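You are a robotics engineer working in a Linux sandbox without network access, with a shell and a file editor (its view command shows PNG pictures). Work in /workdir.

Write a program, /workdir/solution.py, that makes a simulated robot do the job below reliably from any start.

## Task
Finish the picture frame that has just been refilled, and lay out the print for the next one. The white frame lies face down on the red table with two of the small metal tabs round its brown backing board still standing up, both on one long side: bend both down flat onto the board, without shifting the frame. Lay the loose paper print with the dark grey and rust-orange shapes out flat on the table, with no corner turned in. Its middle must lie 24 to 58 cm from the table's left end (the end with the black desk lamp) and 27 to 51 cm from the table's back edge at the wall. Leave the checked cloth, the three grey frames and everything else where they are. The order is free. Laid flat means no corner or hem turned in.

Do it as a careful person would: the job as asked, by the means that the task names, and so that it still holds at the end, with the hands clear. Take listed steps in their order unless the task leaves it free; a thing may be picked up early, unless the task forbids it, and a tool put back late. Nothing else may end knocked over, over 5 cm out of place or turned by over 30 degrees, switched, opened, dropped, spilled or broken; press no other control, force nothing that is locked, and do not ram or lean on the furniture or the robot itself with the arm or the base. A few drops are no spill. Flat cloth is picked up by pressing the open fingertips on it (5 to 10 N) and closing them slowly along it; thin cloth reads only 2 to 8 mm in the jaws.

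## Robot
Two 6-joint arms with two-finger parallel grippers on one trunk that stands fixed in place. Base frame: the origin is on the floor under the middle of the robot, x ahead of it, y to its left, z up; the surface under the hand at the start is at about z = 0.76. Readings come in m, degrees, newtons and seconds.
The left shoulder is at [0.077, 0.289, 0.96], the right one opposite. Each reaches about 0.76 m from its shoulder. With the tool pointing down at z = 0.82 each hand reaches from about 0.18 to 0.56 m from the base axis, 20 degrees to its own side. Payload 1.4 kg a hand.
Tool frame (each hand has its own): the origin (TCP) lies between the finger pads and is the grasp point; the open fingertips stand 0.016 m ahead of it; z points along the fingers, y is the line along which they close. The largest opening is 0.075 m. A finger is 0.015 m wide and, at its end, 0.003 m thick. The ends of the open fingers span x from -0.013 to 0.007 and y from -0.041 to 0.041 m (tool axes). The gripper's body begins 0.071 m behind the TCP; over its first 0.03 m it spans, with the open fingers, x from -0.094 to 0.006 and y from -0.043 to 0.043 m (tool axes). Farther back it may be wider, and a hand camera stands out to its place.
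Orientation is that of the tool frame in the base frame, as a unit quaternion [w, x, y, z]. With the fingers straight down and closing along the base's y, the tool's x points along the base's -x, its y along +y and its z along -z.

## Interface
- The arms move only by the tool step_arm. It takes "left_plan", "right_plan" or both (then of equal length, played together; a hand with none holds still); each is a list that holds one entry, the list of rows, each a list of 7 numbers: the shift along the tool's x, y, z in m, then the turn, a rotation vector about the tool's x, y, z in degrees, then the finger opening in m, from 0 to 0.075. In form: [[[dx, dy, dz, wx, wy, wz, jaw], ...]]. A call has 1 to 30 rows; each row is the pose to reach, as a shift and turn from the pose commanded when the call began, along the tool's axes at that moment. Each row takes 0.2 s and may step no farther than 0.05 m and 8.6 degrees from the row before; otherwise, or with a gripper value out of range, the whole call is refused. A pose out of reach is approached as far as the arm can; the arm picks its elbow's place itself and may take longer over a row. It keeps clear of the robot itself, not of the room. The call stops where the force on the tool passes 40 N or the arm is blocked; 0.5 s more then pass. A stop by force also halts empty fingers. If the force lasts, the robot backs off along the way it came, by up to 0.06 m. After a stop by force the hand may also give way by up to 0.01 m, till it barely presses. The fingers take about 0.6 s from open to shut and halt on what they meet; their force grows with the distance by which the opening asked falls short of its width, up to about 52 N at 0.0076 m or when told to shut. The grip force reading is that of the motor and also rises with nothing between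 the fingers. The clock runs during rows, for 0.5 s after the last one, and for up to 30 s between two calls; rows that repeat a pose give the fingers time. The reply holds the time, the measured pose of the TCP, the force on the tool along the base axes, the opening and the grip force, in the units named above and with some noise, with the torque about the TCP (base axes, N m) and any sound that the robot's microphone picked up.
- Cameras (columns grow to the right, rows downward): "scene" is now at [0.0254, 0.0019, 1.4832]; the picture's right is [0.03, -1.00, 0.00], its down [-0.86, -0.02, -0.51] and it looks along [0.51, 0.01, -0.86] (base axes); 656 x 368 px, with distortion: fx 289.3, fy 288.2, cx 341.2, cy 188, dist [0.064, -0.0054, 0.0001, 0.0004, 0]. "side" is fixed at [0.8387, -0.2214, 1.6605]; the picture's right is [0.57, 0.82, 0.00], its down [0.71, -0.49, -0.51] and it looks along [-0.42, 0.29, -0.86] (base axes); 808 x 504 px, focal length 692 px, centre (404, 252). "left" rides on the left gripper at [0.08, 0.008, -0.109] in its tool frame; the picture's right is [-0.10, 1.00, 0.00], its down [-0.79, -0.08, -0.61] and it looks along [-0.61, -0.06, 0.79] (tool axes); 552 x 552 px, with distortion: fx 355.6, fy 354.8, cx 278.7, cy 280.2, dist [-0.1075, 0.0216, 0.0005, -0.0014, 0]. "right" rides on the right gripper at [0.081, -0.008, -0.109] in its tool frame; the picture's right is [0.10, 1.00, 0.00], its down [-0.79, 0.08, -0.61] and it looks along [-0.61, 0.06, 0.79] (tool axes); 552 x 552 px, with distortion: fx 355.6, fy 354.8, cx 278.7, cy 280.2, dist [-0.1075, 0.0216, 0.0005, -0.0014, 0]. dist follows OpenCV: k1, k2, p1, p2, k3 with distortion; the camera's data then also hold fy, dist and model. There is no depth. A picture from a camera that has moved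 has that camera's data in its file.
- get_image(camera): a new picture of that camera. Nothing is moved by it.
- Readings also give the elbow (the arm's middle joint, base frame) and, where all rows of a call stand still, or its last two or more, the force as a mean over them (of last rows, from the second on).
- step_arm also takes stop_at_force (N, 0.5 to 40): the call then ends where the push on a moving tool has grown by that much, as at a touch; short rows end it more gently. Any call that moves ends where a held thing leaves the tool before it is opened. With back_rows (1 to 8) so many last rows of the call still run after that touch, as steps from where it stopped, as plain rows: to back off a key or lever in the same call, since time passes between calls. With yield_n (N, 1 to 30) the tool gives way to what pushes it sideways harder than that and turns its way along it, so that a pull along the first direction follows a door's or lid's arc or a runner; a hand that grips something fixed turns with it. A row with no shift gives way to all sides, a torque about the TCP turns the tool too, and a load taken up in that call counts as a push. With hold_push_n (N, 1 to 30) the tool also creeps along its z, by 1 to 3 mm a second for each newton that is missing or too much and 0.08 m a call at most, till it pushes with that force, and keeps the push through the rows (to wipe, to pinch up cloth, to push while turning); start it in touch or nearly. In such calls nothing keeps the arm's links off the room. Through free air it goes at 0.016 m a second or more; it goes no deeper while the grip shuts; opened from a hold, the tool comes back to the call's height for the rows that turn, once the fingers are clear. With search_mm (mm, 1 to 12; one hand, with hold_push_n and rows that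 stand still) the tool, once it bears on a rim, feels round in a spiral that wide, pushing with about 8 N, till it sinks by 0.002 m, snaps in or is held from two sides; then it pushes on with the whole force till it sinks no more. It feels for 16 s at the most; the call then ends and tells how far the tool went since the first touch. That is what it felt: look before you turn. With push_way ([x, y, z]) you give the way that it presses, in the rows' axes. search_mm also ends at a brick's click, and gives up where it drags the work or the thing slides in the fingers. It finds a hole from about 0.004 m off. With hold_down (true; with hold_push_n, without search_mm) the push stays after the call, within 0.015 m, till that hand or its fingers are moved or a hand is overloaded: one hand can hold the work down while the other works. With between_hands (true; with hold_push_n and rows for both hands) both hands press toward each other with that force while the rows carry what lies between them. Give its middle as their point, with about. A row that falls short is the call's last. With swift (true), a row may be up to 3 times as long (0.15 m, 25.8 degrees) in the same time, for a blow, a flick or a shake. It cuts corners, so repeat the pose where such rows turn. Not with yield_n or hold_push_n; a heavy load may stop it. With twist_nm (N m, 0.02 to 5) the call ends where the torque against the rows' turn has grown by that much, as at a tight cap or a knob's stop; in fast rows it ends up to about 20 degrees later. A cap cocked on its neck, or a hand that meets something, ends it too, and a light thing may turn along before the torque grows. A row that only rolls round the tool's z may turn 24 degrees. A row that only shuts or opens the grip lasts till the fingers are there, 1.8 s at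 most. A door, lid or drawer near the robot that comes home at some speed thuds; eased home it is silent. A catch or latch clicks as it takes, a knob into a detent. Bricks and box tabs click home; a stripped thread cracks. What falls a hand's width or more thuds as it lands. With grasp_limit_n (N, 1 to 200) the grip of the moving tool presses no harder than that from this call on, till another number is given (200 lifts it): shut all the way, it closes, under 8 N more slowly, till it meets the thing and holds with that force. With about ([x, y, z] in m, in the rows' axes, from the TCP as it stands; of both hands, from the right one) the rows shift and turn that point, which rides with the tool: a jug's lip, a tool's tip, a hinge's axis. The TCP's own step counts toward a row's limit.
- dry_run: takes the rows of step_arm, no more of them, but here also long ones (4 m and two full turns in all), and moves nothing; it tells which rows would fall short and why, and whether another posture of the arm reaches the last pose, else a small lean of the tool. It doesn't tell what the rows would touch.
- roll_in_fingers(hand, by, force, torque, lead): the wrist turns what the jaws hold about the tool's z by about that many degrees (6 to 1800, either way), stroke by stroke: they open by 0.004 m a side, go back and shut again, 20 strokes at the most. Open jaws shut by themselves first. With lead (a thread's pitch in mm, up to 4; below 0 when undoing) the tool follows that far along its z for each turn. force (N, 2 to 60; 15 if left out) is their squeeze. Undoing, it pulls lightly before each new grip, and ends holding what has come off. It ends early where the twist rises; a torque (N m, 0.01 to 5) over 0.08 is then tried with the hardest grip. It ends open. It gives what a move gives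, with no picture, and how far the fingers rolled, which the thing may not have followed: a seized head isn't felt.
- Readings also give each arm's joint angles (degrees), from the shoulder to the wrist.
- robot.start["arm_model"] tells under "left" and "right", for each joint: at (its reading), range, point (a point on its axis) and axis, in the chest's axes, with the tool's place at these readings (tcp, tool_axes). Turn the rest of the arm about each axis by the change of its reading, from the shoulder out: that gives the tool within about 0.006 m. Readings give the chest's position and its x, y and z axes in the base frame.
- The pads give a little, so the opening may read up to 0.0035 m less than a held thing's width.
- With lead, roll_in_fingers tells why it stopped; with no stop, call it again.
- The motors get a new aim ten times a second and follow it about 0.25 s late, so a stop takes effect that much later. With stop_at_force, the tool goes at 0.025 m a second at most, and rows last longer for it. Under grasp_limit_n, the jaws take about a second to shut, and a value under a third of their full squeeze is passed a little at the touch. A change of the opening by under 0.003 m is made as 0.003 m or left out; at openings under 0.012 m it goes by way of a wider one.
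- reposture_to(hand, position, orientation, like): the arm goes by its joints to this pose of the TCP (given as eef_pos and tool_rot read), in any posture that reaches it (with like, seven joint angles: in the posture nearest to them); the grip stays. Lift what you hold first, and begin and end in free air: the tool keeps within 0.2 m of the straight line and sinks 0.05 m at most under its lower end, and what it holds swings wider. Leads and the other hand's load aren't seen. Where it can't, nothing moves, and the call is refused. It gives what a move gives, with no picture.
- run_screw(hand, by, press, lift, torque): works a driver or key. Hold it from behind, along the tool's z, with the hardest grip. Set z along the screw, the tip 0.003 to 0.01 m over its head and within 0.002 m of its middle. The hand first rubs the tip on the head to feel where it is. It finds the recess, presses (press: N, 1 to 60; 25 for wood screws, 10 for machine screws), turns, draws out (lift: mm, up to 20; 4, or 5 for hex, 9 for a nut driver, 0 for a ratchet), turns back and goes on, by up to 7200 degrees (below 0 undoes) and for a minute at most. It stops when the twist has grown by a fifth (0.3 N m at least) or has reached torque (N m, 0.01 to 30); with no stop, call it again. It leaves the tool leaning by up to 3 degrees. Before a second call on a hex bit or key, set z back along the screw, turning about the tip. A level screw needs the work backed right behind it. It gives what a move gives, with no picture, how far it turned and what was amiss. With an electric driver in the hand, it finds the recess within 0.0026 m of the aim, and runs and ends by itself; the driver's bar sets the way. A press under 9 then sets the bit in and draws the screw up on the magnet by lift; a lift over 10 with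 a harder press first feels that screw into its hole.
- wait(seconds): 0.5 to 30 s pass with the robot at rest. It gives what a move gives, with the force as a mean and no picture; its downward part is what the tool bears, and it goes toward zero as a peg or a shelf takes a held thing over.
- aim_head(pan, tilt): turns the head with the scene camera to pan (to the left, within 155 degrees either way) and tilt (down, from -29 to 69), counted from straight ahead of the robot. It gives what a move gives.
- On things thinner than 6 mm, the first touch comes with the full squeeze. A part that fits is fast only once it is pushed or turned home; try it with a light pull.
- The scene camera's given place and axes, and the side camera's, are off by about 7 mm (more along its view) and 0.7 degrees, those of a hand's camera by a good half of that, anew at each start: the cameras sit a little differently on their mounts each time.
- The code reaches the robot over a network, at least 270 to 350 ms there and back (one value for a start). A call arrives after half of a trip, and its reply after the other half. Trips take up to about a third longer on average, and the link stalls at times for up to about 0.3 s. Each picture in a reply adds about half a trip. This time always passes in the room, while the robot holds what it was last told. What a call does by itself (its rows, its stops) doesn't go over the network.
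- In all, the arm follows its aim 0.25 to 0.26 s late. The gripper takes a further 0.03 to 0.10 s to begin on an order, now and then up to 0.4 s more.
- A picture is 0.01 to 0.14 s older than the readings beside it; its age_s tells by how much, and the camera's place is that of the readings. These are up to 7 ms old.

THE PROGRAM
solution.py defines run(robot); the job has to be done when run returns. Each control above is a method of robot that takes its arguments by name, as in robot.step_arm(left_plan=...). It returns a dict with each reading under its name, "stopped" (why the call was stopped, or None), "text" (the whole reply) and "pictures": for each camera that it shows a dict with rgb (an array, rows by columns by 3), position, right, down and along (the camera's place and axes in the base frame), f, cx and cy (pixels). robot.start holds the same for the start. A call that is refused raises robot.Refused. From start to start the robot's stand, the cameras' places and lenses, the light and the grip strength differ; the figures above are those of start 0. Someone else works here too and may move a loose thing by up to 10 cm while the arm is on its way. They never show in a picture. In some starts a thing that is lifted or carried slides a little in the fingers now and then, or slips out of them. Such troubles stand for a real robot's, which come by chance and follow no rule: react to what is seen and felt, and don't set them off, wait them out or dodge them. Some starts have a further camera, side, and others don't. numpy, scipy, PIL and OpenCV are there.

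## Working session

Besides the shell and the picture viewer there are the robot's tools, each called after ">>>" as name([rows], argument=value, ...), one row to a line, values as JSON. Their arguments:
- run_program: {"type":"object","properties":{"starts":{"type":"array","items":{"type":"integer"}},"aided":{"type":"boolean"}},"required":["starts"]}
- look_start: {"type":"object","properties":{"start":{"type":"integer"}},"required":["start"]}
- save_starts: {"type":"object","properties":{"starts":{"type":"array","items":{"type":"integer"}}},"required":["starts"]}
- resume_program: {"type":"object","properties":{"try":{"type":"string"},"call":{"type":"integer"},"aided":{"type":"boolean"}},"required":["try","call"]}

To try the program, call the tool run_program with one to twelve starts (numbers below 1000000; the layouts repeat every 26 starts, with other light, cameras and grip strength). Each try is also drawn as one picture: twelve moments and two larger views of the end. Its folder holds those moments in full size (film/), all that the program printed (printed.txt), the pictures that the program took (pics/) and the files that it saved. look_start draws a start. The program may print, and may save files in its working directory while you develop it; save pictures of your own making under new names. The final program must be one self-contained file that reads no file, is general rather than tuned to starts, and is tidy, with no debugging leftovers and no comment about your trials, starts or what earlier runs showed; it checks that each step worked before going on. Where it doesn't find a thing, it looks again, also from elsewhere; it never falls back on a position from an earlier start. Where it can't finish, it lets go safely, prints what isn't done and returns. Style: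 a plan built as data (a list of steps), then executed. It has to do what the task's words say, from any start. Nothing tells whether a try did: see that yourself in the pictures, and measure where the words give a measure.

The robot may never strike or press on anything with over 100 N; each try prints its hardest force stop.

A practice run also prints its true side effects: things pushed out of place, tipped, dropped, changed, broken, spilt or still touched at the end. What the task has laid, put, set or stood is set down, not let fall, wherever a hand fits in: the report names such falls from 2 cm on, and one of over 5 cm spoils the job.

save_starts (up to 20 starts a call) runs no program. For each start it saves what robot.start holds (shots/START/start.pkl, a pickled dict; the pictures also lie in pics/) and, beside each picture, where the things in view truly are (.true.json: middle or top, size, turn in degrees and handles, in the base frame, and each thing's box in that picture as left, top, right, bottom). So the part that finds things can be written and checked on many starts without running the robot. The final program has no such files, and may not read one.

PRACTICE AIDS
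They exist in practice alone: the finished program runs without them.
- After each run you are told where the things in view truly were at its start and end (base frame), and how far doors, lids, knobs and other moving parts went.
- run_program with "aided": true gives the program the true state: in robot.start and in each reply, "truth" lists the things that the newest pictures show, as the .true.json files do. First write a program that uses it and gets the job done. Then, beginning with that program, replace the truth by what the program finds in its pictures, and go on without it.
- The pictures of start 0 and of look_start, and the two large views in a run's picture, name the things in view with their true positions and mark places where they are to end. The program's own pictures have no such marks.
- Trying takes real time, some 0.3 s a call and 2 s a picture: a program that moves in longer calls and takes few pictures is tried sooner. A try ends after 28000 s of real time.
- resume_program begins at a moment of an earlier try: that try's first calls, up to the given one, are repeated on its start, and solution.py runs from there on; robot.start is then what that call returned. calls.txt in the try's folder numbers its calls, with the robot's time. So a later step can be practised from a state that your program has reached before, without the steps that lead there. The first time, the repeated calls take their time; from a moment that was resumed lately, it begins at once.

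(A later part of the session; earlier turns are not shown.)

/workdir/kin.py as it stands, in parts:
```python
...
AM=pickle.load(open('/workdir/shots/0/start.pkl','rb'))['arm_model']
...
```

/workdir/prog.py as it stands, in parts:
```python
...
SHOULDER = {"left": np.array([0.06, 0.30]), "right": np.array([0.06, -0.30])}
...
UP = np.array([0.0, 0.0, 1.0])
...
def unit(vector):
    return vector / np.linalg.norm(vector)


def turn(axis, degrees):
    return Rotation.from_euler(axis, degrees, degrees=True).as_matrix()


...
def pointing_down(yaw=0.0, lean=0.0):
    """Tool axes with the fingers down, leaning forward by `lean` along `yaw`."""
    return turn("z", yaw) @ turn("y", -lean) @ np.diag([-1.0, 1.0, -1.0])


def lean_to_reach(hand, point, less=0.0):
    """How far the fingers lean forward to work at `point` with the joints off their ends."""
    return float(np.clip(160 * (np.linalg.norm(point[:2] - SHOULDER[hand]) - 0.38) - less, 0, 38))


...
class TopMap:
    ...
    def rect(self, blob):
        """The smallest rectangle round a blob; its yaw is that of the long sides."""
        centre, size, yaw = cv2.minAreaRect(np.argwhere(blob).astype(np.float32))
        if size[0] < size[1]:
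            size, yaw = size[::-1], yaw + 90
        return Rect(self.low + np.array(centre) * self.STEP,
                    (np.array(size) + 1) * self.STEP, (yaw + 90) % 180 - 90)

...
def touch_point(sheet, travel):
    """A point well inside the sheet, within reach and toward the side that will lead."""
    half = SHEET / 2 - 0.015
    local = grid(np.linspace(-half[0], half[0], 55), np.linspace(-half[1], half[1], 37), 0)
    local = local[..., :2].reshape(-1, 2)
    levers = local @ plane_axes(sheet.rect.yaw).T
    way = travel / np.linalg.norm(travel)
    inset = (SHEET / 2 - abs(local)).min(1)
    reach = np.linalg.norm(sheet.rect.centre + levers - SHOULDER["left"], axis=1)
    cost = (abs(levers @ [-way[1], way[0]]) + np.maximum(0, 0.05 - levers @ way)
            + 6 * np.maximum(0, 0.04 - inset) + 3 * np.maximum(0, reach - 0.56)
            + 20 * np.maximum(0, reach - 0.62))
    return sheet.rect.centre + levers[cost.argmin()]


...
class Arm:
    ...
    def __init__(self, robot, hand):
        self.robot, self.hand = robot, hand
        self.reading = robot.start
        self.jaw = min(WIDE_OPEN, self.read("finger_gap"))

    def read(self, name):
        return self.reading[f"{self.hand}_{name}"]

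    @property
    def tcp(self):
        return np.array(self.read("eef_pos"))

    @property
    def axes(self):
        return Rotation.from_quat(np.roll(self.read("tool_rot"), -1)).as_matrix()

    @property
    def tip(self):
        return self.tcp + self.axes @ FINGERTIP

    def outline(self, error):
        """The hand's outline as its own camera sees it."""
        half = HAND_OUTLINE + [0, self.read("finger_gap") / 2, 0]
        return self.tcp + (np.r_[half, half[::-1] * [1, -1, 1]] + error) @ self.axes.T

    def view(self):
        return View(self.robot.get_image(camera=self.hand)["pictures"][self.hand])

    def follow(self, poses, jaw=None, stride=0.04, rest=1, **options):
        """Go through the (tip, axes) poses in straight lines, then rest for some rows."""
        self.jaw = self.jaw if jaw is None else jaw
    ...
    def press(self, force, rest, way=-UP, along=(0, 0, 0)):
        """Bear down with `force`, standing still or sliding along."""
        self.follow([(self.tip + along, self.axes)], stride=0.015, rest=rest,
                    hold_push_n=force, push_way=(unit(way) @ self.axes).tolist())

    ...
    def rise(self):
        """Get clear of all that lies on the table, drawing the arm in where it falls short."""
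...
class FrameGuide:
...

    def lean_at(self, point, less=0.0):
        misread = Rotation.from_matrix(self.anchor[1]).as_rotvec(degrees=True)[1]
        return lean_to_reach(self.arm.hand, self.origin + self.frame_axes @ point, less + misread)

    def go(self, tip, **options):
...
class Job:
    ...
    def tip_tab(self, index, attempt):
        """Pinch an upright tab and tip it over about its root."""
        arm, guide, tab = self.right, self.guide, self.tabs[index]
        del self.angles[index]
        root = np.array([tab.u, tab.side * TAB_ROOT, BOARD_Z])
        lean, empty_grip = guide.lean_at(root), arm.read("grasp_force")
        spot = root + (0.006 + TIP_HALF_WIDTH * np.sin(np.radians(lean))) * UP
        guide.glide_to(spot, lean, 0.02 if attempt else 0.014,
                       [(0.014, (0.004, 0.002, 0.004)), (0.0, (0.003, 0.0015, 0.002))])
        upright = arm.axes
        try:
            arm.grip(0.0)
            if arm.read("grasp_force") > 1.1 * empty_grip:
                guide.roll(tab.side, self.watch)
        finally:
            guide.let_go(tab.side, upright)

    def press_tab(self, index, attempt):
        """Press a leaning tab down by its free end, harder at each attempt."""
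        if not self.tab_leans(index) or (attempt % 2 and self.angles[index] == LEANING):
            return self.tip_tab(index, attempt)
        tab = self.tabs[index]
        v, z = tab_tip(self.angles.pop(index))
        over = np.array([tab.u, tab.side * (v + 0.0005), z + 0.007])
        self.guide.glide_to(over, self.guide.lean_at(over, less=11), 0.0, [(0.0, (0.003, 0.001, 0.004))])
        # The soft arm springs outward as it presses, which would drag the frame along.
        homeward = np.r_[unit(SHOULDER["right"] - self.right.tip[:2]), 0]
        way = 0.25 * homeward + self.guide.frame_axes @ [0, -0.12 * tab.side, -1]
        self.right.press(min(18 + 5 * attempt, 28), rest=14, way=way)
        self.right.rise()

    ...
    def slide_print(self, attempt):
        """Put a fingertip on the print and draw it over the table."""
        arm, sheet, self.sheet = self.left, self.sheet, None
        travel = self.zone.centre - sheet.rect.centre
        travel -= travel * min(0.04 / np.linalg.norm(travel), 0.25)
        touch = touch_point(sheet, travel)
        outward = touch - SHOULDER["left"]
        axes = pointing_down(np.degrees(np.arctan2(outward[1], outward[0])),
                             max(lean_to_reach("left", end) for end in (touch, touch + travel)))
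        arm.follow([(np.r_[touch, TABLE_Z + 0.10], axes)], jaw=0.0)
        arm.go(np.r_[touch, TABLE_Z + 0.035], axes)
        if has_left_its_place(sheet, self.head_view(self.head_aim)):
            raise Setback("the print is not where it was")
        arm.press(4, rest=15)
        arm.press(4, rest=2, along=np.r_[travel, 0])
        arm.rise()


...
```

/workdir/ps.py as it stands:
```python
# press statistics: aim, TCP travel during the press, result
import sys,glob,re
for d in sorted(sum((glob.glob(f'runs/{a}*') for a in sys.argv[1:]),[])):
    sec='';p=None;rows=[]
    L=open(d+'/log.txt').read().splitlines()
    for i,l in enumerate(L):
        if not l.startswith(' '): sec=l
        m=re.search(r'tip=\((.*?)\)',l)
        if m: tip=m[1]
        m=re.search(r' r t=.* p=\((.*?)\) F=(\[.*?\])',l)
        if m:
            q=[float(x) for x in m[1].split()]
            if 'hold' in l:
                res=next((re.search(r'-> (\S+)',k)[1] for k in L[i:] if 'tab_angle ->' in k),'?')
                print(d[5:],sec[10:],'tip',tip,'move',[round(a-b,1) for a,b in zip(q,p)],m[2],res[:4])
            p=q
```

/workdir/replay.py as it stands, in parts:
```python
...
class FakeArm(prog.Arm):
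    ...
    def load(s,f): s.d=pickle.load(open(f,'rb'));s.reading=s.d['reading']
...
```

```bash
cd /workdir && for d in runs/020_start10 runs/020_start13 runs/021_start10 runs/023_start15 runs/023_start17; do echo $d; awk '/tip_tab \(1/{f=1} /view_frame/{f=0} f' $d/log.txt | grep -E ' r t=|tip=' | sed 's/cl=\[[^]]*\]//; s/pr=\[[^]]*\],1.0//' | cut -c1-150 | tail -11; done; python - <<'E'
import pickle,glob
for f in sorted(glob.glob('runs/023_start17/p3[0-5]_*.pkl')):
    r=pickle.load(open(f,'rb'))['reading'];print(f,r['right_eef_pos'],r['right_joint angles'],r['right_elbow'])
import kin
for k in('range','point','axis','at'): print(k,kin.AM['right'][k])
E
```

```text
runs/020_start10
  [39] r t=56.3 n=5 p=(403.2 -277.2 834.7) F=[-7.0, -0.7, -0.3] gap=0.014 G=0.1     fr=[0.353, -0.387],-91.0  u=90.0
       tip=(50.8 109.9 40.4) shift=(0.5 -6.7 4.2) turn=[0.4 2.6 0.6] te=(-5.2 1.5 6.5)
  [41] r t=58.6 n=5 p=(419.3 -278.7 810.9) F=[-4.8, 0.3, 1.1] gap=0.014 G=0.0     fr=[0.353, -0.387],-91.0  u=90.0
       tip=(66.7 109.5 16.9) shift=(0.3 -5.3 4.5) turn=[0.5 2.5 0.7] te=(-5.2 1.5 6.5)
  [43] r t=60.7 n=4 p=(427.4 -281.5 797.0) F=[-5.1, 0.5, 1.1] gap=0.014 G=0.1     fr=[0.353, -0.387],-91.0  u=90.0
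       tip=(74.7 106.7 3.3) shift=(0.3 -5.2 4.8) turn=[0.5 2.5 0.6] te=(-5.2 1.5 6.5)
  [45] r t=62.9 n=3 p=(427.5 -281.8 797.0) F=[-4.4, 0.9, 1.6] gap=0.0 G=46.6     fr=[0.353, -0.387],-91.0  u=90.0
  [46] r t=65.9 n=11 p=(426.7 -303.2 785.6) F=[-3.6, 1.0, 3.7] gap=0.0 G=46.8     fr=[0.355, -0.386],-91.0  u=43.5
  [47] r t=67.3 n=3 p=(430.5 -302.8 785.3) F=[-3.6, 1.9, 2.3] gap=0.0059 G=0.0     fr=[0.355, -0.386],-91.0  u=43.4
  [48] r t=68.7 n=3 p=(415.5 -341.7 839.7) F=[0.7, 0.0, -1.2] gap=0.0059 G=0.0     fr=[0.355, -0.386],-91.0  u=43.4
runs/020_start13
       tip=(55.1 113.7 41.5) shift=(-12.8 0.0 2.5) turn=[-0.8 -1.5 -0.4] te=(-4.2 0.2 2.6)
  [43] r t=60.9 n=5 p=(415.7 -281.8 807.1) F=[-3.4, -1.2, 1.4] gap=0.014 G=0.1     fr=[0.35, -0.391],-90.0  u=90.0
       tip=(66.5 110.9 14.4) shift=(-12.9 0.9 2.0) turn=[-0.8 -1.6 -0.4] te=(-4.2 0.2 2.6)
  [45] r t=63.8 n=8 p=(417.0 -283.8 808.3) F=[-4.0, 0.9, -0.1] gap=0.014 G=0.1     fr=[0.35, -0.391],-90.0  u=90.0
       tip=(67.9 108.7 15.7) shift=(-12.7 0.7 2.0) turn=[-0.8 -1.6 -0.4] te=(-4.2 0.2 2.6)
  [47] r t=65.9 n=4 p=(423.2 -285.7 795.5) F=[-3.8, 0.4, 0.7] gap=0.014 G=0.1     fr=[0.35, -0.391],-90.0  u=90.0
       tip=(74.2 106.9 2.8) shift=(-12.7 0.8 1.9) turn=[-0.8 -1.6 -0.4] te=(-4.2 0.2 2.6)
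  [49] r t=67.8 n=3 p=(424.6 -285.7 795.0) F=[-3.3, 0.5, 1.4] gap=0.0 G=49.0     fr=[0.35, -0.391],-90.0  u=90.1
  [50] r t=70.8 n=11 p=(426.9 -302.8 789.6) F=[-3.1, 2.6, 4.3] gap=0.0 G=48.8     fr=[0.35, -0.391],-90.0  u=37.7
  [51] r t=73.3 n=3 p=(426.8 -301.6 791.3) F=[0.7, -0.3, -0.4] gap=0.006 G=0.0     fr=[0.35, -0.391],-90.0  u=37.7
  [52] r t=74.7 n=3 p=(411.0 -342.5 830.3) F=[-0.6, 0.8, -1.7] gap=0.006 G=0.0     fr=[0.35, -0.391],-90.0  u=37.7
runs/021_start10
       tip=(53.6 111.4 42.8) shift=(0.3 -5.3 3.9) turn=[0.5 2.7 0.4] te=(-5.2 1.4 6.4)
  [45] r t=59.0 n=5 p=(418.7 -279.6 809.4) F=[-4.2, -0.3, 1.0] gap=0.014 G=0.1     fr=[0.353, -0.388],-91.0  u=90.0
       tip=(66.7 109.9 15.3) shift=(0.2 -4.5 4.1) turn=[0.5 2.6 0.4] te=(-5.2 1.4 6.4)
  [47] r t=61.1 n=4 p=(428.2 -283.1 796.6) F=[-3.8, 0.3, 1.2] gap=0.014 G=0.0     fr=[0.353, -0.388],-91.0  u=90.0
       tip=(76.2 106.6 2.7) shift=(0.2 -4.1 4.3) turn=[0.5 2.6 0.4] te=(-5.2 1.4 6.4)
  [49] r t=63.2 n=3 p=(428.4 -283.5 796.5) F=[-5.0, 0.3, 1.3] gap=0.0 G=46.7     fr=[0.353, -0.388],-91.0  u=90.0
  [51] r t=65.2 n=4 p=(428.6 -292.6 795.2) F=[-6.8, 0.8, 1.6] gap=0.0 G=46.8     fr=[0.353, -0.389],-91.0  u=75.7
  [53] r t=67.3 n=4 p=(426.6 -299.6 790.8) F=[-4.0, 1.1, 1.7] gap=0.0 G=47.2     fr=[0.353, -0.389],-91.0  u=58.1
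  [55] r t=69.4 n=4 p=(427.1 -304.8 784.8) F=[-5.0, 3.3, 2.4] gap=0.0 G=46.2     fr=[0.355, -0.388],-91.0  u=40.8
  [57] r t=71.5 n=3 p=(429.0 -304.4 784.5) F=[-4.1, 2.2, 1.8] gap=0.0059 G=0.1     fr=[0.355, -0.388],-91.0  u=40.8
  [58] r t=72.9 n=3 p=(413.7 -343.0 841.8) F=[0.2, 0.9, -1.8] gap=0.0059 G=0.1     fr=[0.355, -0.388],-91.0  u=40.8
runs/023_start15
       tip=(-78.6 106.4 0.0) shift=(-2.3 -5.6 5.8) turn=[ 0.5 -1.5 -2.4] te=(-5.6 0.3 8.1)
  [59] r t=76.0 n=8 p=(274.2 -284.4 796.1) F=[-3.0, 0.1, 1.0] gap=0.0139 G=0.0     fr=[0.35, -0.39],-90.0 l=90.0 
       tip=(-75.3 106.9 1.9) shift=(-2.3 -6.2 5.9) turn=[ 0.5 -1.5 -2.5] te=(-5.6 0.3 8.1)
  [61] r t=77.9 n=3 p=(274.9 -284.6 796.0) F=[0.3, 1.1, 0.6] gap=0.0 G=55.6     fr=[0.35, -0.39],-90.0 l=90.0 
  [63] r t=80.0 n=4 p=(274.3 -290.6 794.7) F=[-3.6, 2.0, 0.4] gap=0.0 G=55.2     fr=[0.351, -0.391],-90.0 l=78.7 
  [65] r t=81.9 n=3 p=(273.9 -294.2 793.4) F=[-2.7, 2.2, -0.5] gap=0.0 G=55.8     fr=[0.351, -0.391],-90.0 l=68.4 
  [67] r t=83.8 n=3 p=(273.7 -297.2 791.3) F=[-3.4, 2.0, 2.1] gap=0.0 G=56.4     fr=[0.351, -0.391],-90.0 l=58.5 
  [69] r t=85.7 n=3 p=(273.7 -299.2 789.3) F=[-2.6, 1.4, 3.0] gap=0.0 G=55.9     fr=[0.351, -0.391],-90.0 l=50.0 
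  [71] r t=87.6 n=3 p=(274.4 -300.4 786.8) F=[-1.0, 0.8, 2.9] gap=0.0 G=55.9     fr=[0.351, -0.39],-90.0 l=40.3 
  [73] r t=89.7 n=3 p=(275.6 -300.7 785.8) F=[-1.0, -0.5, 2.6] gap=0.006 G=0.1     fr=[0.351, -0.39],-90.0 l=40.2 
  [74] r t=92.5 n=10 p=(261.2 -326.2 847.6) F=[2.2, -0.9, 0.2] gap=0.006 G=0.1     fr=[0.351, -0.39],-90.0 l=40.2 
runs/023_start17
  [64] r t=85.7 n=3 p=(273.8 -280.2 793.4) F=[-3.6, -0.3, 0.6] gap=0.0 G=53.9     fr=[0.35, -0.388],-90.0 l=90.0  u=-0.0
  [66] r t=88.1 n=4 p=(273.4 -289.3 791.3) F=[-3.1, 1.5, 0.5] gap=0.0 G=54.5     fr=[0.351, -0.39],-90.0 l=79.2  u=-0.0
  [68] r t=90.2 n=3 p=(272.9 -295.3 788.4) F=[-2.6, 1.7, -0.3] gap=0.0 G=54.1     fr=[0.352, -0.39],-90.0 l=68.5  u=-0.0
  [70] r t=92.3 n=3 p=(273.1 -299.3 785.4) F=[-0.6, 1.6, 0.1] gap=0.0 G=54.1     fr=[0.354, -0.39],-90.0 l=58.9  u=-0.0
  [72] r t=94.3 n=3 p=(270.4 -302.7 781.8) F=[-1.8, 1.0, 0.5] gap=0.0 G=54.8     fr=[0.353, -0.39],-90.0 l=50.1  u=-0.0
  [74] r t=96.4 n=3 p=(267.4 -305.3 776.7) F=[-2.1, 1.7, 0.8] gap=0.0 G=54.0     fr=[0.353, -0.391],-90.0 l=41.0  u=-0.0
  [76] r t=98.3 n=2 p=(267.3 -305.5 776.7) F=[0.8, 1.2, -1.2] gap=0.0 G=53.8     fr=[0.353, -0.391],-90.0 l=40.9  u=-0.0
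  [78] r t=100.0 n=2 p=(267.3 -305.5 776.7) F=[-0.2, 1.7, -0.6] gap=0.0 G=53.8   !!right hand out of reach, approached as far as the arm can: row 1 (r
  [80] r t=101.8 n=2 p=(267.3 -305.5 776.7) F=[0.0, 1.4, 0.6] gap=0.0 G=54.6   !!right hand out of reach, approached as far as the arm can: row 1 (row
  [81] r t=103.5 n=3 p=(265.9 -303.7 779.5) F=[0.3, -1.3, 0.4] gap=0.0061 G=0.5     fr=[0.353, -0.39],-90.0 l=40.7  u=-0.0
  [82] r t=106.4 n=10 p=(249.1 -327.4 847.0) F=[3.4, -0.7, -1.4] gap=0.006 G=0.0     fr=[0.353, -0.388],-90.0 l=40.7  u=-0.0
runs/023_start17/p30_scene.pkl [0.2729, -0.2953, 0.7884] [-11.7, 17.5, 0.0, 135.9, 29.7, 68.9, -16.7] [0.157, -0.3199, 1.212]
runs/023_start17/p31_scene.pkl [0.2731, -0.2993, 0.7854] [-17.6, 23.3, 0.0, 132.4, 33.8, 60.7, -24.9] [0.1789, -0.338, 1.2019]
runs/023_start17/p32_scene.pkl [0.2704, -0.3027, 0.7818] [-22.3, 29.8, 0.0, 128.5, 39.2, 54.2, -33.7] [0.1999, -0.3571, 1.1889]
runs/023_start17/p33_scene.pkl [0.2674, -0.3053, 0.7767] [-26.4, 37.8, 0.0, 123.4, 46.3, 48.6, -43.3] [0.2231, -0.381, 1.169]
runs/023_start17/p34_scene.pkl [0.2673, -0.3055, 0.7767] [-26.4, 37.8, 0.0, 123.4, 46.3, 48.6, -43.3] [0.2231, -0.381, 1.169]
runs/023_start17/p35_scene.pkl [0.2673, -0.3055, 0.7767] [-26.4, 37.8, 0.0, 123.4, 46.3, 48.6, -43.3] [0.2231, -0.381, 1.169]
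range [[-148.0, 173.0], [-88.0, 118.0], [0.0, 0.0], [2.0, 175.0], [-88.0, 88.0], [2.0, 178.0], [-118.0, 118.0]]
point [[0.06, -0.3, -0.0409], [0.0798, -0.2969, 0.0], [0.0798, -0.2969, 0.0], [0.1535, -0.2852, 0.2532], [0.4027, -0.2459, 0.2509], [0.442, -0.2397, 0.177], [0.4031, -0.2457, 0.1416]]
axis [[0.0, 0.0, 1.0], [-0.1559, 0.9878, 0.0], [0.0, 0.0, 0.0], [-0.1559, 0.9878, 0.0], [-0.1559, 0.9878, 0.0], [-0.9878, -0.1559, -0.0039], [0.003, 0.0059, -1.0]]
at [8.97, 16.44, 0.0, 87.86, 75.48, 89.7, 8.99]
```

```bash
cd /workdir && cat > solution.py <<'E'
import sys
sys.path.insert(0,'/workdir')
import numpy as np, prog
from scipy.spatial.transform import Rotation
def run(robot):
    arm=prog.Arm(robot,'right')
    arm.follow([(np.array([0.30,-0.29,0.86]),prog.pointing_down())],jaw=0.0)
    first=True
    for y in (-0.295,-0.345):
      for lean in (0,-6,-12,-18):
        out=[]
        for x in (0.28,0.265,0.25,0.235,0.22,0.20,0.18):
            rows=[]
            for roll in (0,25,40,53):
                R=prog.turn('x',roll)@prog.pointing_down(lean=lean)
                tip=np.array([x,y+0.01-0.00015*roll,0.775-0.0001*roll])
                p=tip-R@prog.FINGERTIP
                rows.append(np.r_[(p-arm.tcp)@arm.axes,Rotation.from_matrix(arm.axes.T@R).as_rotvec(degrees=True),0].tolist())
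            r=robot.dry_run(right_plan=[rows])
            if first: print(r['text']);first=False
            import re
            t=r['text']
            out.append(f"{x}:"+(','.join(a+b[:9] for a,b in re.findall(r'row (\d): (?:the arm would meet )?(.*?);',t)) or 'ok'))
        print(y,lean,' '.join(out))
E
```

```text
(no output)
```

>>> run_program(starts=[17], aided=true)

```text
start 17: the program ran to its end; ended at 23 s after 57 calls; force stops 0; side effects: none; picture: runs/024_start17/film.png
truly, at the start (base frame, m): rust abstract print middle [0.611, -0.031, 0.761], its own corners [[0.467, 0.081, 0.761], [0.457, -0.129, 0.761], [0.754, -0.142, 0.761], [0.764, 0.068, 0.761]], 100% lying open; near left table part top [0.515, 0.27, 0.76], turned -90.0 degrees; white frame upper left tab middle [0.425, -0.284, 0.779], turned to 90.0 degrees (shut 0.0, open 92.0); white frame backing board middle [0.35, -0.39, 0.77], turned -90.0 degrees; white frame pane middle [0.35, -0.39, 0.768], turned -90.0 degrees; white picture frame middle [0.35, -0.39, 0.768], turned -90.0 degrees; white frame bottom tab middle [0.206, -0.39, 0.772], turned to -0.0 degrees (shut 0.0, open 92.0); checked cloth middle [0.499, -0.182, 0.766], its own corners [[0.564, -0.228, 0.765], [0.581, -0.256, 0.763], [0.586, -0.25, 0.761], [0.502, -0.171, 0.77]], 26% lying open; white frame lower right tab middle [0.275, -0.49, 0.772], turned to -0.0 degrees (shut 0.0, open 92.0); white frame upper right tab middle [0.425, -0.49, 0.772], turned to -0.0 degrees (shut 0.0, open 92.0)
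truly, at the end (base frame, m): rust abstract print middle [0.611, -0.031, 0.761], its own corners [[0.467, 0.081, 0.761], [0.457, -0.129, 0.761], [0.754, -0.142, 0.761], [0.764, 0.068, 0.761]], 100% lying open; near left table part top [0.515, 0.27, 0.76], turned -90.0 degrees; white frame upper left tab middle [0.425, -0.284, 0.779], turned to 90.0 degrees (shut 0.0, open 92.0); white frame backing board middle [0.35, -0.39, 0.77], turned -90.0 degrees; white frame pane middle [0.35, -0.39, 0.768], turned -90.0 degrees; white picture frame middle [0.35, -0.39, 0.768], turned -90.0 degrees; white frame bottom tab middle [0.206, -0.39, 0.772], turned to -0.0 degrees (shut 0.0, open 92.0); white frame hanger ring middle [0.467, -0.39, 0.773], turned to -0.0 degrees (shut 0.0, open 165.0); checked cloth middle [0.499, -0.182, 0.766], its own corners [[0.564, -0.228, 0.765], [0.581, -0.256, 0.763], [0.586, -0.25, 0.761], [0.502, -0.171, 0.77]], 26% lying open; white frame upper right tab middle [0.425, -0.49, 0.772], turned to -0.0 degrees (shut 0.0, open 92.0); white frame top tab middle [0.494, -0.435, 0.772], turned to -0.0 degrees (shut 0.0, open 92.0)
truly, parts that move: white frame upper left tab turns from 0 (shut) to 92 (open) degrees: 90 at the start, 90 to 90 on the way, 90 at the end; white frame bottom tab turns from 0 (shut) to 92 (open) degrees: -0 at the start, -0 to -0 on the way, -0 at the end; white frame lower right tab turns from 0 (shut) to 92 (open) degrees: -0 at the start, -0 to -0 on the way, -0 at the end; white frame upper right tab turns from 0 (shut) to 92 (open) degrees: -0 at the start, -0 to -0 on the way, -0 at the end; white frame hanger ring turns from 0 (shut) to 165 (open) degrees: -0 at the start, -0 to -0 on the way, -0 at the end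; white frame top tab turns from 0 (shut) to 92 (open) degrees: -0 at the start, -0 to -0 on the way, -0 at the end
every row is in reach
-0.295 0 0.28:ok 0.265:4the robot 0.25:3the robot 0.235:3the robot 0.22:3the robot 0.2:1the robot 0.18:1the robot
-0.295 -6 0.28:ok 0.265:ok 0.25:4the robot 0.235:4the robot 0.22:4the robot 0.2:1the robot 0.18:1the robot
-0.295 -12 0.28:ok 0.265:ok 0.25:ok 0.235:ok 0.22:4the robot 0.2:4the robot 0.18:1the robot
-0.295 -18 0.28:ok 0.265:ok 0.25:ok 0.235:ok 0.22:ok 0.2:4the robot 0.18:4the robot
-0.345 0 0.28:ok 0.265:ok 0.25:3the robot 0.235:3the robot 0.22:3the robot 0.2:3the robot 0.18:1the robot
-0.345 -6 0.28:ok 0.265:ok 0.25:ok 0.235:ok 0.22:ok 0.2:ok 0.18:1the robot
-0.345 -12 0.28:ok 0.265:ok 0.25:ok 0.235:ok 0.22:ok 0.2:ok 0.18:ok
-0.345 -18 0.28:ok 0.265:ok 0.25:ok 0.235:ok 0.22:ok 0.2:ok 0.18:ok
```

```bash
cd /workdir && python - <<'E'
s=open('prog.py').read()
def rep(a,b):
    global s
    assert s.count(a)==1,(s.count(a),a)
    s=s.replace(a,b)
rep('''    def lean_at(self, point, less=0.0):
        misread = Rotation.from_matrix(self.anchor[1]).as_rotvec(degrees=True)[1]
        return lean_to_reach(self.arm.hand, self.origin + self.frame_axes @ point, less + misread)
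''','''    @property
    def misread_lean(self):
        return Rotation.from_matrix(self.anchor[1]).as_rotvec(degrees=True)[1]

    def reach_to(self, point):
        return reach(self.arm.hand, self.origin + self.frame_axes @ point)

    def lean_at(self, point, less=0.0):
        return lean_for(self.reach_to(point), less + self.misread_lean)

    def lean_to_roll_at(self, point):
        """Close to the trunk the fingers lean back, which leaves room for the wrist to roll."""
        most = 200 * (self.reach_to(point) - 0.25) - self.misread_lean
        return min(self.lean_at(point), max(most, -10))
''')
rep('''def lean_to_reach(hand, point, less=0.0):
    """How far the fingers lean forward to work at `point` with the joints off their ends."""
    return float(np.clip(160 * (np.linalg.norm(point[:2] - SHOULDER[hand]) - 0.38) - less, 0, 38))
''','''def reach_of(hand, points):
    return np.linalg.norm(points[..., :2] - SHOULDER[hand], axis=-1)


def lean_for(reach, less=0.0):
    """How far the fingers lean forward at this reach, to keep the joints off their ends."""
    return float(np.clip(160 * (reach - 0.38) - less, 0, 38))
''')
rep("return reach(self.arm.hand,","return reach_of(self.arm.hand,")
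rep('''reach = np.linalg.norm(sheet.rect.centre + levers - SHOULDER["left"], axis=1)''','''reach = reach_of("left", sheet.rect.centre + levers)''')
rep('''max(lean_to_reach("left", end) for end in (touch, touch + travel)))''','''lean_for(reach_of("left", np.array([touch, touch + travel])).max()))''')
rep("lean, empty_grip = guide.lean_at(root),","lean, empty_grip = guide.lean_to_roll_at(root),")
rep("np.sin(np.radians(lean))) * UP","np.sin(np.radians(abs(lean)))) * UP")
rep("tab.side * (v + 0.0005), z + 0.007","tab.side * v, z + 0.007")
rep("way = travel / np.linalg.norm(travel)","way = unit(travel)")
open('prog.py','w').write(s)
E
cat > solution.py <<'E'
import sys
sys.path.insert(0,'/workdir')
import devwrap
def run(robot): devwrap.run(robot)
E
python -c "import prog"; python -m pyflakes prog.py 2>/dev/null
```

```text
(no output)
```

>>> run_program(starts=[17,10,7,19], aided=true)

```text
start 17: the program ran to its end; ended at 148 s after 106 calls; force stops 0; side effects: none; picture: runs/025_start17/film.png
truly, at the start (base frame, m): rust abstract print middle [0.611, -0.031, 0.761], its own corners [[0.467, 0.081, 0.761], [0.457, -0.129, 0.761], [0.754, -0.142, 0.761], [0.764, 0.068, 0.761]], 100% lying open; near left table part top [0.515, 0.27, 0.76], turned -90.0 degrees; white frame upper left tab middle [0.425, -0.284, 0.779], turned to 90.0 degrees (shut 0.0, open 92.0); white frame backing board middle [0.35, -0.39, 0.77], turned -90.0 degrees; white frame pane middle [0.35, -0.39, 0.768], turned -90.0 degrees; white picture frame middle [0.35, -0.39, 0.768], turned -90.0 degrees; white frame bottom tab middle [0.206, -0.39, 0.772], turned to -0.0 degrees (shut 0.0, open 92.0); checked cloth middle [0.499, -0.182, 0.766], its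 own corners [[0.564, -0.228, 0.765], [0.581, -0.256, 0.763], [0.586, -0.25, 0.761], [0.502, -0.171, 0.77]], 26% lying open; white frame lower right tab middle [0.275, -0.49, 0.772], turned to -0.0 degrees (shut 0.0, open 92.0); white frame upper right tab middle [0.425, -0.49, 0.772], turned to -0.0 degrees (shut 0.0, open 92.0)
truly, at the end (base frame, m): rust abstract print middle [0.529, 0.23, 0.76], its own corners [[0.383, 0.339, 0.76], [0.378, 0.13, 0.76], [0.675, 0.122, 0.76], [0.68, 0.332, 0.761]], 100% lying open; near left table part top [0.515, 0.27, 0.76], turned -90.0 degrees; white frame upper left tab middle [0.425, -0.289, 0.772], turned to -0.0 degrees (shut 0.0, open 92.0); white frame lower left tab middle [0.275, -0.289, 0.772], turned to -0.0 degrees (shut 0.0, open 92.0); white frame lower right tab middle [0.276, -0.49, 0.772], turned to -0.0 degrees (shut 0.0, open 92.0); white frame bottom tab middle [0.206, -0.39, 0.772], turned to -0.0 degrees (shut 0.0, open 92.0); white frame backing board middle [0.35, -0.389, 0.77], turned -90.0 degrees; white frame pane middle [0.35, -0.389, 0.768], turned -90.0 degrees; white picture frame middle [0.35, -0.389, 0.768], turned -90.0 degrees; white frame upper right tab middle [0.426, -0.489, 0.772], turned to -0.0 degrees (shut 0.0, open 92.0); spray bottle middle [0.43, 0.6, 0.895], turned -80.0 degrees; dry-wipe marker middle [0.476, 0.496, 0.769], turned -108.0 degrees; marker cap middle [0.525, 0.48, 0.769], turned -108.0 degrees; tumbler middle [0.58, 0.51, 0.806], turned -90.0 degrees; checked cloth middle [0.499, -0.182, 0.766], its own corners [[0.564, -0.228, 0.765], [0.581, -0.256, 0.763], [0.586, -0.25, 0.761], [0.502, -0.171, 0.77]], 26% lying open
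truly, parts that move: white frame upper left tab turns from 0 (shut) to 92 (open) degrees: 90 at the start, -0 to 90 on the way, -0 at the end; white frame bottom tab turns from 0 (shut) to 92 (open) degrees: -0 at the start, -0 to -0 on the way, -0 at the end; white frame lower right tab turns from 0 (shut) to 92 (open) degrees: -0 at the start, -0 to -0 on the way, -0 at the end; white frame upper right tab turns from 0 (shut) to 92 (open) degrees: -0 at the start, -0 to -0 on the way, -0 at the end; spray bottle trigger turns from 0 (shut) to 20 (open) degrees: -0 at the start, -0 to -0 on the way, -0 at the end; white frame lower left tab turns from 0 (shut) to 92 (open) degrees: 90 at the start, -0 to 90 on the way, -0 at the end; white frame top tab turns from 0 (shut) to 92 (open) degrees: -0 at the start, -0 to -0 on the way, -0 at the end; white frame hanger ring turns from 0 (shut) to 165 (open) degrees: -0 at the start, -0 to -0 on the way, -0 at the end
Done.

start 10: the program ran to its end; ended at 143 s after 106 calls; force stops 0; side effects: none; picture: runs/025_start10/film.png
truly, at the start (base frame, m): rust abstract print middle [0.611, -0.031, 0.761], its own corners [[0.467, 0.081, 0.761], [0.457, -0.129, 0.761], [0.754, -0.142, 0.761], [0.764, 0.068, 0.761]], 100% lying open; near left table part top [0.515, 0.27, 0.76], turned -90.0 degrees; white frame upper left tab middle [0.425, -0.284, 0.779], turned to 90.0 degrees (shut 0.0, open 92.0); white frame bottom tab middle [0.206, -0.39, 0.772], turned to -0.0 degrees (shut 0.0, open 92.0); white frame backing board middle [0.35, -0.39, 0.77], turned -90.0 degrees; white frame pane middle [0.35, -0.39, 0.768], turned -90.0 degrees; white picture frame middle [0.35, -0.39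, 0.768], turned -90.0 degrees; white frame lower right tab middle [0.275, -0.49, 0.772], turned to -0.0 degrees (shut 0.0, open 92.0); checked cloth middle [0.499, -0.182, 0.766], its own corners [[0.564, -0.228, 0.765], [0.581, -0.256, 0.763], [0.586, -0.25, 0.761], [0.502, -0.171, 0.77]], 26% lying open; white frame upper right tab middle [0.425, -0.49, 0.772], turned to -0.0 degrees (shut 0.0, open 92.0)
truly, at the end (base frame, m): rust abstract print middle [0.542, 0.237, 0.76], its own corners [[0.39, 0.336, 0.76], [0.398, 0.127, 0.76], [0.695, 0.137, 0.76], [0.687, 0.347, 0.761]], 100% lying open; near left table part top [0.515, 0.27, 0.76], turned -90.0 degrees; white frame upper left tab middle [0.426, -0.289, 0.772], turned to -0.0 degrees (shut 0.0, open 92.0); white frame lower left tab middle [0.276, -0.289, 0.772], turned to -0.0 degrees (shut 0.0, open 92.0); white frame lower right tab middle [0.276, -0.49, 0.772], turned to -0.0 degrees (shut 0.0, open 92.0); white frame bottom tab middle [0.207, -0.389, 0.772], turned to -0.0 degrees (shut 0.0, open 92.0); white frame backing board middle [0.351, -0.389, 0.77], turned -90.0 degrees; white frame pane middle [0.351, -0.389, 0.768], turned -90.0 degrees; white picture frame middle [0.351, -0.389, 0.768], turned -90.0 degrees; white frame upper right tab middle [0.426, -0.489, 0.772], turned to -0.0 degrees (shut 0.0, open 92.0); spray bottle middle [0.43, 0.6, 0.895], turned -80.0 degrees; dry-wipe marker middle [0.476, 0.496, 0.769], turned -108.0 degrees; marker cap middle [0.525, 0.48, 0.769], turned -108.0 degrees; tumbler middle [0.58, 0.51, 0.806], turned -90.0 degrees; checked cloth middle [0.499, -0.182, 0.766], its own corners [[0.564, -0.228, 0.765], [0.581, -0.256, 0.763], [0.586, -0.25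, 0.761], [0.502, -0.171, 0.77]], 26% lying open
truly, parts that move: white frame upper left tab turns from 0 (shut) to 92 (open) degrees: 90 at the start, -0 to 90 on the way, -0 at the end; white frame bottom tab turns from 0 (shut) to 92 (open) degrees: -0 at the start, -0 to -0 on the way, -0 at the end; white frame lower right tab turns from 0 (shut) to 92 (open) degrees: -0 at the start, -0 to -0 on the way, -0 at the end; white frame upper right tab turns from 0 (shut) to 92 (open) degrees: -0 at the start, -0 to -0 on the way, -0 at the end; spray bottle trigger turns from 0 (shut) to 20 (open) degrees: -0 at the start, -0 to -0 on the way, -0 at the end; white frame lower left tab turns from 0 (shut) to 92 (open) degrees: 90 at the start, -0 to 90 on the way, -0 at the end; white frame top tab turns from 0 (shut) to 92 (open) degrees: -0 at the start, -0 to -0 on the way, -0 at the end; white frame hanger ring turns from 0 (shut) to 165 (open) degrees: -0 at the start, -0 to -0 on the way, -0 at the end
Done.

start 7: the program ran to its end; ended at 139 s after 106 calls; force stops 0; side effects: none; picture: runs/025_start7/film.png
truly, at the start (base frame, m): rust abstract print middle [0.611, -0.031, 0.761], its own corners [[0.467, 0.081, 0.761], [0.457, -0.129, 0.761], [0.754, -0.142, 0.761], [0.764, 0.068, 0.761]], 100% lying open; near left table part top [0.515, 0.27, 0.76], turned -90.0 degrees; white frame upper left tab middle [0.425, -0.284, 0.779], turned to 90.0 degrees (shut 0.0, open 92.0); white frame lower left tab middle [0.275, -0.284, 0.779], turned to 90.0 degrees (shut 0.0, open 92.0); white frame backing board middle [0.35, -0.39, 0.77], turned -90.0 degrees; white frame pane middle [0.35, -0.39, 0.768], turned -90.0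 degrees; white picture frame middle [0.35, -0.39, 0.768], turned -90.0 degrees; white frame bottom tab middle [0.206, -0.39, 0.772], turned to -0.0 degrees (shut 0.0, open 92.0); white frame hanger ring middle [0.467, -0.39, 0.773], turned to -0.0 degrees (shut 0.0, open 165.0); white frame lower right tab middle [0.275, -0.49, 0.772], turned to -0.0 degrees (shut 0.0, open 92.0); white frame upper right tab middle [0.425, -0.49, 0.772], turned to -0.0 degrees (shut 0.0, open 92.0); checked cloth middle [0.499, -0.182, 0.766], its own corners [[0.564, -0.228, 0.765], [0.581, -0.256, 0.763], [0.586, -0.25, 0.761], [0.502, -0.171, 0.77]], 26% lying open
truly, at the end (base frame, m): rust abstract print middle [0.546, 0.247, 0.76], its own corners [[0.382, 0.327, 0.76], [0.416, 0.12, 0.76], [0.709, 0.168, 0.76], [0.675, 0.375, 0.761]], 100% lying open; near left table part top [0.515, 0.27, 0.76], turned -90.0 degrees; white frame upper left tab middle [0.424, -0.289, 0.772], turned to -0.0 degrees (shut 0.0, open 92.0); white frame lower left tab middle [0.274, -0.289, 0.772], turned to -0.0 degrees (shut 0.0, open 92.0); white frame lower right tab middle [0.275, -0.49, 0.772], turned to -0.0 degrees (shut 0.0, open 92.0); white frame bottom tab middle [0.205, -0.39, 0.772], turned to -0.0 degrees (shut 0.0, open 92.0); white frame backing board middle [0.35, -0.39, 0.77], turned -90.0 degrees; white frame pane middle [0.35, -0.39, 0.768], turned -90.0 degrees; white picture frame middle [0.35, -0.39, 0.768], turned -90.0 degrees; white frame upper right tab middle [0.425, -0.49, 0.772], turned to -0.0 degrees (shut 0.0, open 92.0); white frame hanger ring middle [0.467, -0.389, 0.773], turned to -0.0 degrees (shut 0.0, open 165.0); spray bottle middle [0.43, 0.6, 0.895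], turned -80.0 degrees; dry-wipe marker middle [0.476, 0.496, 0.769], turned -108.0 degrees; marker cap middle [0.525, 0.48, 0.769], turned -108.0 degrees; tumbler middle [0.58, 0.51, 0.806], turned -90.0 degrees; checked cloth middle [0.499, -0.182, 0.766], its own corners [[0.564, -0.228, 0.765], [0.581, -0.256, 0.763], [0.586, -0.25, 0.761], [0.502, -0.171, 0.77]], 26% lying open
truly, parts that move: white frame upper left tab turns from 0 (shut) to 92 (open) degrees: 90 at the start, -0 to 90 on the way, -0 at the end; white frame lower left tab turns from 0 (shut) to 92 (open) degrees: 90 at the start, -0 to 90 on the way, -0 at the end; white frame bottom tab turns from 0 (shut) to 92 (open) degrees: -0 at the start, -0 to -0 on the way, -0 at the end; white frame hanger ring turns from 0 (shut) to 165 (open) degrees: -0 at the start, -0 to -0 on the way, -0 at the end; white frame lower right tab turns from 0 (shut) to 92 (open) degrees: -0 at the start, -0 to -0 on the way, -0 at the end; white frame upper right tab turns from 0 (shut) to 92 (open) degrees: -0 at the start, -0 to -0 on the way, -0 at the end; spray bottle trigger turns from 0 (shut) to 20 (open) degrees: -0 at the start, -0 to -0 on the way, -0 at the end; white frame top tab turns from 0 (shut) to 92 (open) degrees: -0 at the start, -0 to -0 on the way, -0 at the end
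Done.

start 19: the program ran to its end; ended at 150 s after 108 calls; force stops 0; side effects: none; picture: runs/025_start19/film.png
truly, at the start (base frame, m): rust abstract print middle [0.661, -0.03, 0.761], its own corners [[0.517, 0.081, 0.761], [0.507, -0.129, 0.761], [0.804, -0.142, 0.761], [0.814, 0.068, 0.761]], 100% lying open; near left table part top [0.565, 0.27, 0.76], turned -90.0 degrees; white frame upper left tab middle [0.475, -0.284, 0.779], turned to 90.0 degrees (shut 0.0, open 92.0); white frame backing board middle [0.4, -0.39, 0.77], turned -90.0 degrees; white frame bottom tab middle [0.256, -0.39, 0.772], turned to -0.0 degrees (shut 0.0, open 92.0); white frame pane middle [0.4, -0.39, 0.768], turned -90.0 degrees; white picture frame middle [0.4, -0.39, 0.768], turned -90.0 degrees; white frame lower right tab middle [0.325, -0.49, 0.772], turned to -0.0 degrees (shut 0.0, open 92.0); white frame hanger ring middle [0.517, -0.39, 0.773], turned to -0.0 degrees (shut 0.0, open 165.0); checked cloth middle [0.549, -0.182, 0.766], its own corners [[0.614, -0.228, 0.765], [0.631, -0.256, 0.763], [0.637, -0.25, 0.761], [0.552, -0.171, 0.77]], 26% lying open; right table drawer middle [0.397, -0.233, 0.671], slid to 0.0 (shut 0.0, open 0.34); white frame upper right tab middle [0.475, -0.49, 0.772], turned to -0.0 degrees (shut 0.0, open 92.0)
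truly, at the end (base frame, m): rust abstract print middle [0.568, 0.204, 0.76], its own corners [[0.442, 0.335, 0.76], [0.402, 0.128, 0.76], [0.694, 0.072, 0.76], [0.733, 0.279, 0.761]], 100% lying open; near left table part top [0.565, 0.27, 0.76], turned -90.0 degrees; white frame upper left tab middle [0.475, -0.289, 0.772], turned to -0.0 degrees (shut 0.0, open 92.0); white frame lower left tab middle [0.325, -0.288, 0.772], turned to -0.0 degrees (shut 0.0, open 92.0); white frame bottom tab middle [0.255, -0.388, 0.772], turned to -0.0 degrees (shut 0.0, open 92.0); white frame lower right tab middle [0.324, -0.489, 0.772], turned to -0.0 degrees (shut 0.0, open 92.0); white frame backing board middle [0.4, -0.389, 0.77], turned -90.0 degrees; white frame pane middle [0.4, -0.389, 0.768], turned -90.0 degrees; white picture frame middle [0.4, -0.389, 0.768], turned -90.0 degrees; white frame upper right tab middle [0.474, -0.489, 0.772], turned to -0.0 degrees (shut 0.0, open 92.0); spray bottle middle [0.48, 0.6, 0.895], turned -80.0 degrees; white frame hanger ring middle [0.516, -0.389, 0.773], turned to -0.0 degrees (shut 0.0, open 165.0); left table drawer middle [0.397, 0.34, 0.671], slid to 0.0 (shut 0.0, open 0.34); dry-wipe marker middle [0.526, 0.496, 0.769], turned -108.0 degrees; marker cap middle [0.575, 0.48, 0.769], turned -108.0 degrees; right table drawer middle [0.397, -0.233, 0.671], slid to 0.0 (shut 0.0, open 0.34)
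truly, parts that move: white frame upper left tab turns from 0 (shut) to 92 (open) degrees: 90 at the start, -0 to 90 on the way, -0 at the end; white frame bottom tab turns from 0 (shut) to 92 (open) degrees: -0 at the start, -0 to -0 on the way, -0 at the end; white frame lower right tab turns from 0 (shut) to 92 (open) degrees: -0 at the start, -0 to -0 on the way, -0 at the end; white frame hanger ring turns from 0 (shut) to 165 (open) degrees: -0 at the start, -0 to -0 on the way, -0 at the end; right table drawer slides from 0 (shut) to 340 (open) mm: 0 at the start, 0 to 0 on the way, 0 at the end; white frame upper right tab turns from 0 (shut) to 92 (open) degrees: -0 at the start, -0 to -0 on the way, -0 at the end; spray bottle trigger turns from 0 (shut) to 20 (open) degrees: -0 at the start, -0 to -0 on the way, -0 at the end; left table drawer slides from 0 (shut) to 340 (open) mm: 0 at the start, 0 to 0 on the way, 0 at the end
Done.
```

```bash
cd /workdir && python fr.py 025 | sed -E 's/( d\([^)]*\))+( d\([^)]*\))/ ..\2/g'; python ps.py 025; cp prog.py prog_v3.py
```

```text
025_start7 turn=[3.9 1.8 0. ] 
   tip_t 3x(74.7 106.1 3.3) G46.9/33.3 .. d(1.8,1.2,-0.1) [l=90.0,u=40.8 seen 43 fr(1,1,0)] 
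   press 2x(73.6 98.1 10.6) F19.5 [l=90.0,u=-0.0 seen 1 fr(1,1,0)] 
   tip_t 4x(-74.4 108.0 3.1) G46.4/38.7 .. d(0.0,-0.2,0.2) [l=39.3,u=-0.0 seen 40 fr(0,0,0)] 
   press 4x(-77.8 97.8 8.7) F20.9 [l=-0.0,u=-0.0 seen 0 fr(0,0,0)] d(-0.1,0.5,0.2) 
   slide F3.9 F8.8 cl=[0.499, -0.182] pr=[0.546, 0.247] seen[0.5429, 0.257 ] 
   Done.
025_start10 turn=[ 1.2  2.5 -0.7] 
   tip_t 4x(76.2 106.5 2.9) G46.6/39.0 .. d(1.1,2.8,0.4) [u=41.9 seen 42 fr(1,1,0)] 
   press 4x(75.8 97.8 11.2) F18.4 [u=-0.0 seen 3 fr(1,1,0)] 
   tip_t 5x(-76.2 106.7 2.5) G46.4/38.7 .. d(1.1,0.5,0.1) [l=40.7,u=-0.0 seen 44 fr(1,1,0)] 
   press 2x(-76.1 97.8 11.1) F21.5 [l=-0.0,u=-0.0 seen 1 fr(1,1,0)] d(1.2,0.8,0.1) 
   slide F5.7 F8.6 cl=[0.499, -0.182] pr=[0.542, 0.237] seen[0.5447, 0.2434] 
   Done.
025_start17 turn=[ 2.7  2.6 -4.1] 
   tip_t 3x(73.8 106.7 2.1) G53.8/44.0 .. d(-0.7,1.8,0.2) [u=39.8 seen 41 fr(-1,2,0)] 
   press 3x(75.0 98.2 11.7) F19.3 [u=-0.0 seen 5 fr(-1,2,0)] 
   tip_t 3x(-77.7 106.6 3.2) G53.6/43.7 .. d(-0.5,-0.0,0.4) [l=40.6,u=-0.0 seen 41 fr(0,1,0)] 
   press 4x(-75.2 97.2 10.4) F22.2 [l=-0.0,u=-0.0 seen 3 fr(0,1,0)] d(0.1,0.9,0.3) 
   slide F3.7 F9.0 cl=[0.499, -0.182] pr=[0.529, 0.23] seen[0.5315, 0.2249] 
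   Done.
025_start19 turn=[-0.3  1.1  4.1] 
   tip_t 3x(74.1 107.1 1.0) G49.3/40.6 .. d(0.6,-0.3,-0.1) [u=38.1 seen 38 fr(0,0,0)] 
   press 5x(76.3 95.9 10.8) F17.9 [u=-0.0 seen 1 fr(0,0,0)] 
   tip_t 5x(-74.7 107.0 2.9) G48.1/39.4 .. d(0.8,2.2,-0.4) [l=37.8,u=-0.0 seen 38 fr(0,1,0)] 
   press 3x(-76.9 97.4 9.8) F22.0 [l=-0.0,u=-0.0 seen 1 fr(0,1,0)] d(-0.4,1.2,-0.3) 
   slide F4.8 F8.8 pr=[0.568, 0.204] seen[0.5716, 0.2047] 
   Done.
025_start10 (0, 0) tip 75.8 97.8 11.2 move [3.4, -5.5, -18.8] [3.0, 1.7, 18.4] 3.11
025_start10 (1, 0) tip -76.1 97.8 11.1 move [-1.5, -3.7, -17.7] [0.7, 1.8, 21.5] 1.08
025_start17 (0, 0) tip 75.0 98.2 11.7 move [2.9, -4.2, -19.2] [1.7, 0.9, 19.3] 4.83
025_start17 (1, 0) tip -75.2 97.2 10.4 move [3.3, -4.2, -16.6] [1.8, 1.8, 22.2] 2.99
025_start19 (0, 0) tip 76.3 95.9 10.8 move [1.6, -4.6, -17.1] [2.9, 0.7, 17.9] 1.04
025_start19 (1, 0) tip -76.9 97.4 9.8 move [4.3, -3.6, -15.7] [1.6, 1.3, 22.0] 1.05
025_start7 (0, 0) tip 73.6 98.1 10.6 move [3.1, -3.3, -17.9] [3.5, 2.9, 19.5] 1.10
025_start7 (1, 0) tip -77.8 97.8 8.7 move [3.7, -3.8, -14.8] [0.3, 2.5, 20.9] 0.0
```

```bash
cd /workdir && cat > solution.py <<'E'
import sys
sys.path.insert(0,'/workdir')
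import numpy as np, devwrap
def patch(prog,px):
    state=dict(f=False,p=False)
    def drag(arm,at,by,lean=0,z=0.0,yaw=0):
        back=(arm.tip.copy(),arm.axes.copy());jaw=arm.jaw
        ax=prog.pointing_down(yaw,lean)
        arm.follow([(np.r_[at,0.86],ax)],jaw=0.0);arm.go(np.r_[at,0.795+z],ax)
        arm.press(6,rest=15);arm.press(6,rest=2,along=np.r_[by,0]);arm.rise();arm.follow([back],jaw=jaw)
    tip=prog.PLAN[1].action
    def tip2(job,*a):
        if not state['f']:
            state['f']=True;devwrap.log('MOVE frame')
            drag(job.right,job.guide.origin[:2]+[0.03,-0.01],np.array([0.07,-0.04]),5,0.01)
        return tip(job,*a)
    prog.PLAN[1]=prog.PLAN[1]._replace(action=tip2)
    sl=prog.PLAN[6].action
    def sl2(job,*a):
        if not state['p']:
            state['p']=True;devwrap.log('MOVE print')
            c=job.sheet.rect.centre
            by=np.array([0.06,0.01]) if c[0]<0.69 else np.array([-0.09,0.02])
            drag(job.left,c+[-0.10,0.05],by,35,0,-22)
        return sl(job,*a)
    prog.PLAN[6]=prog.PLAN[6]._replace(action=sl2)
def run(robot): devwrap.run(robot,patch)
E
```

```text
(no output)
```

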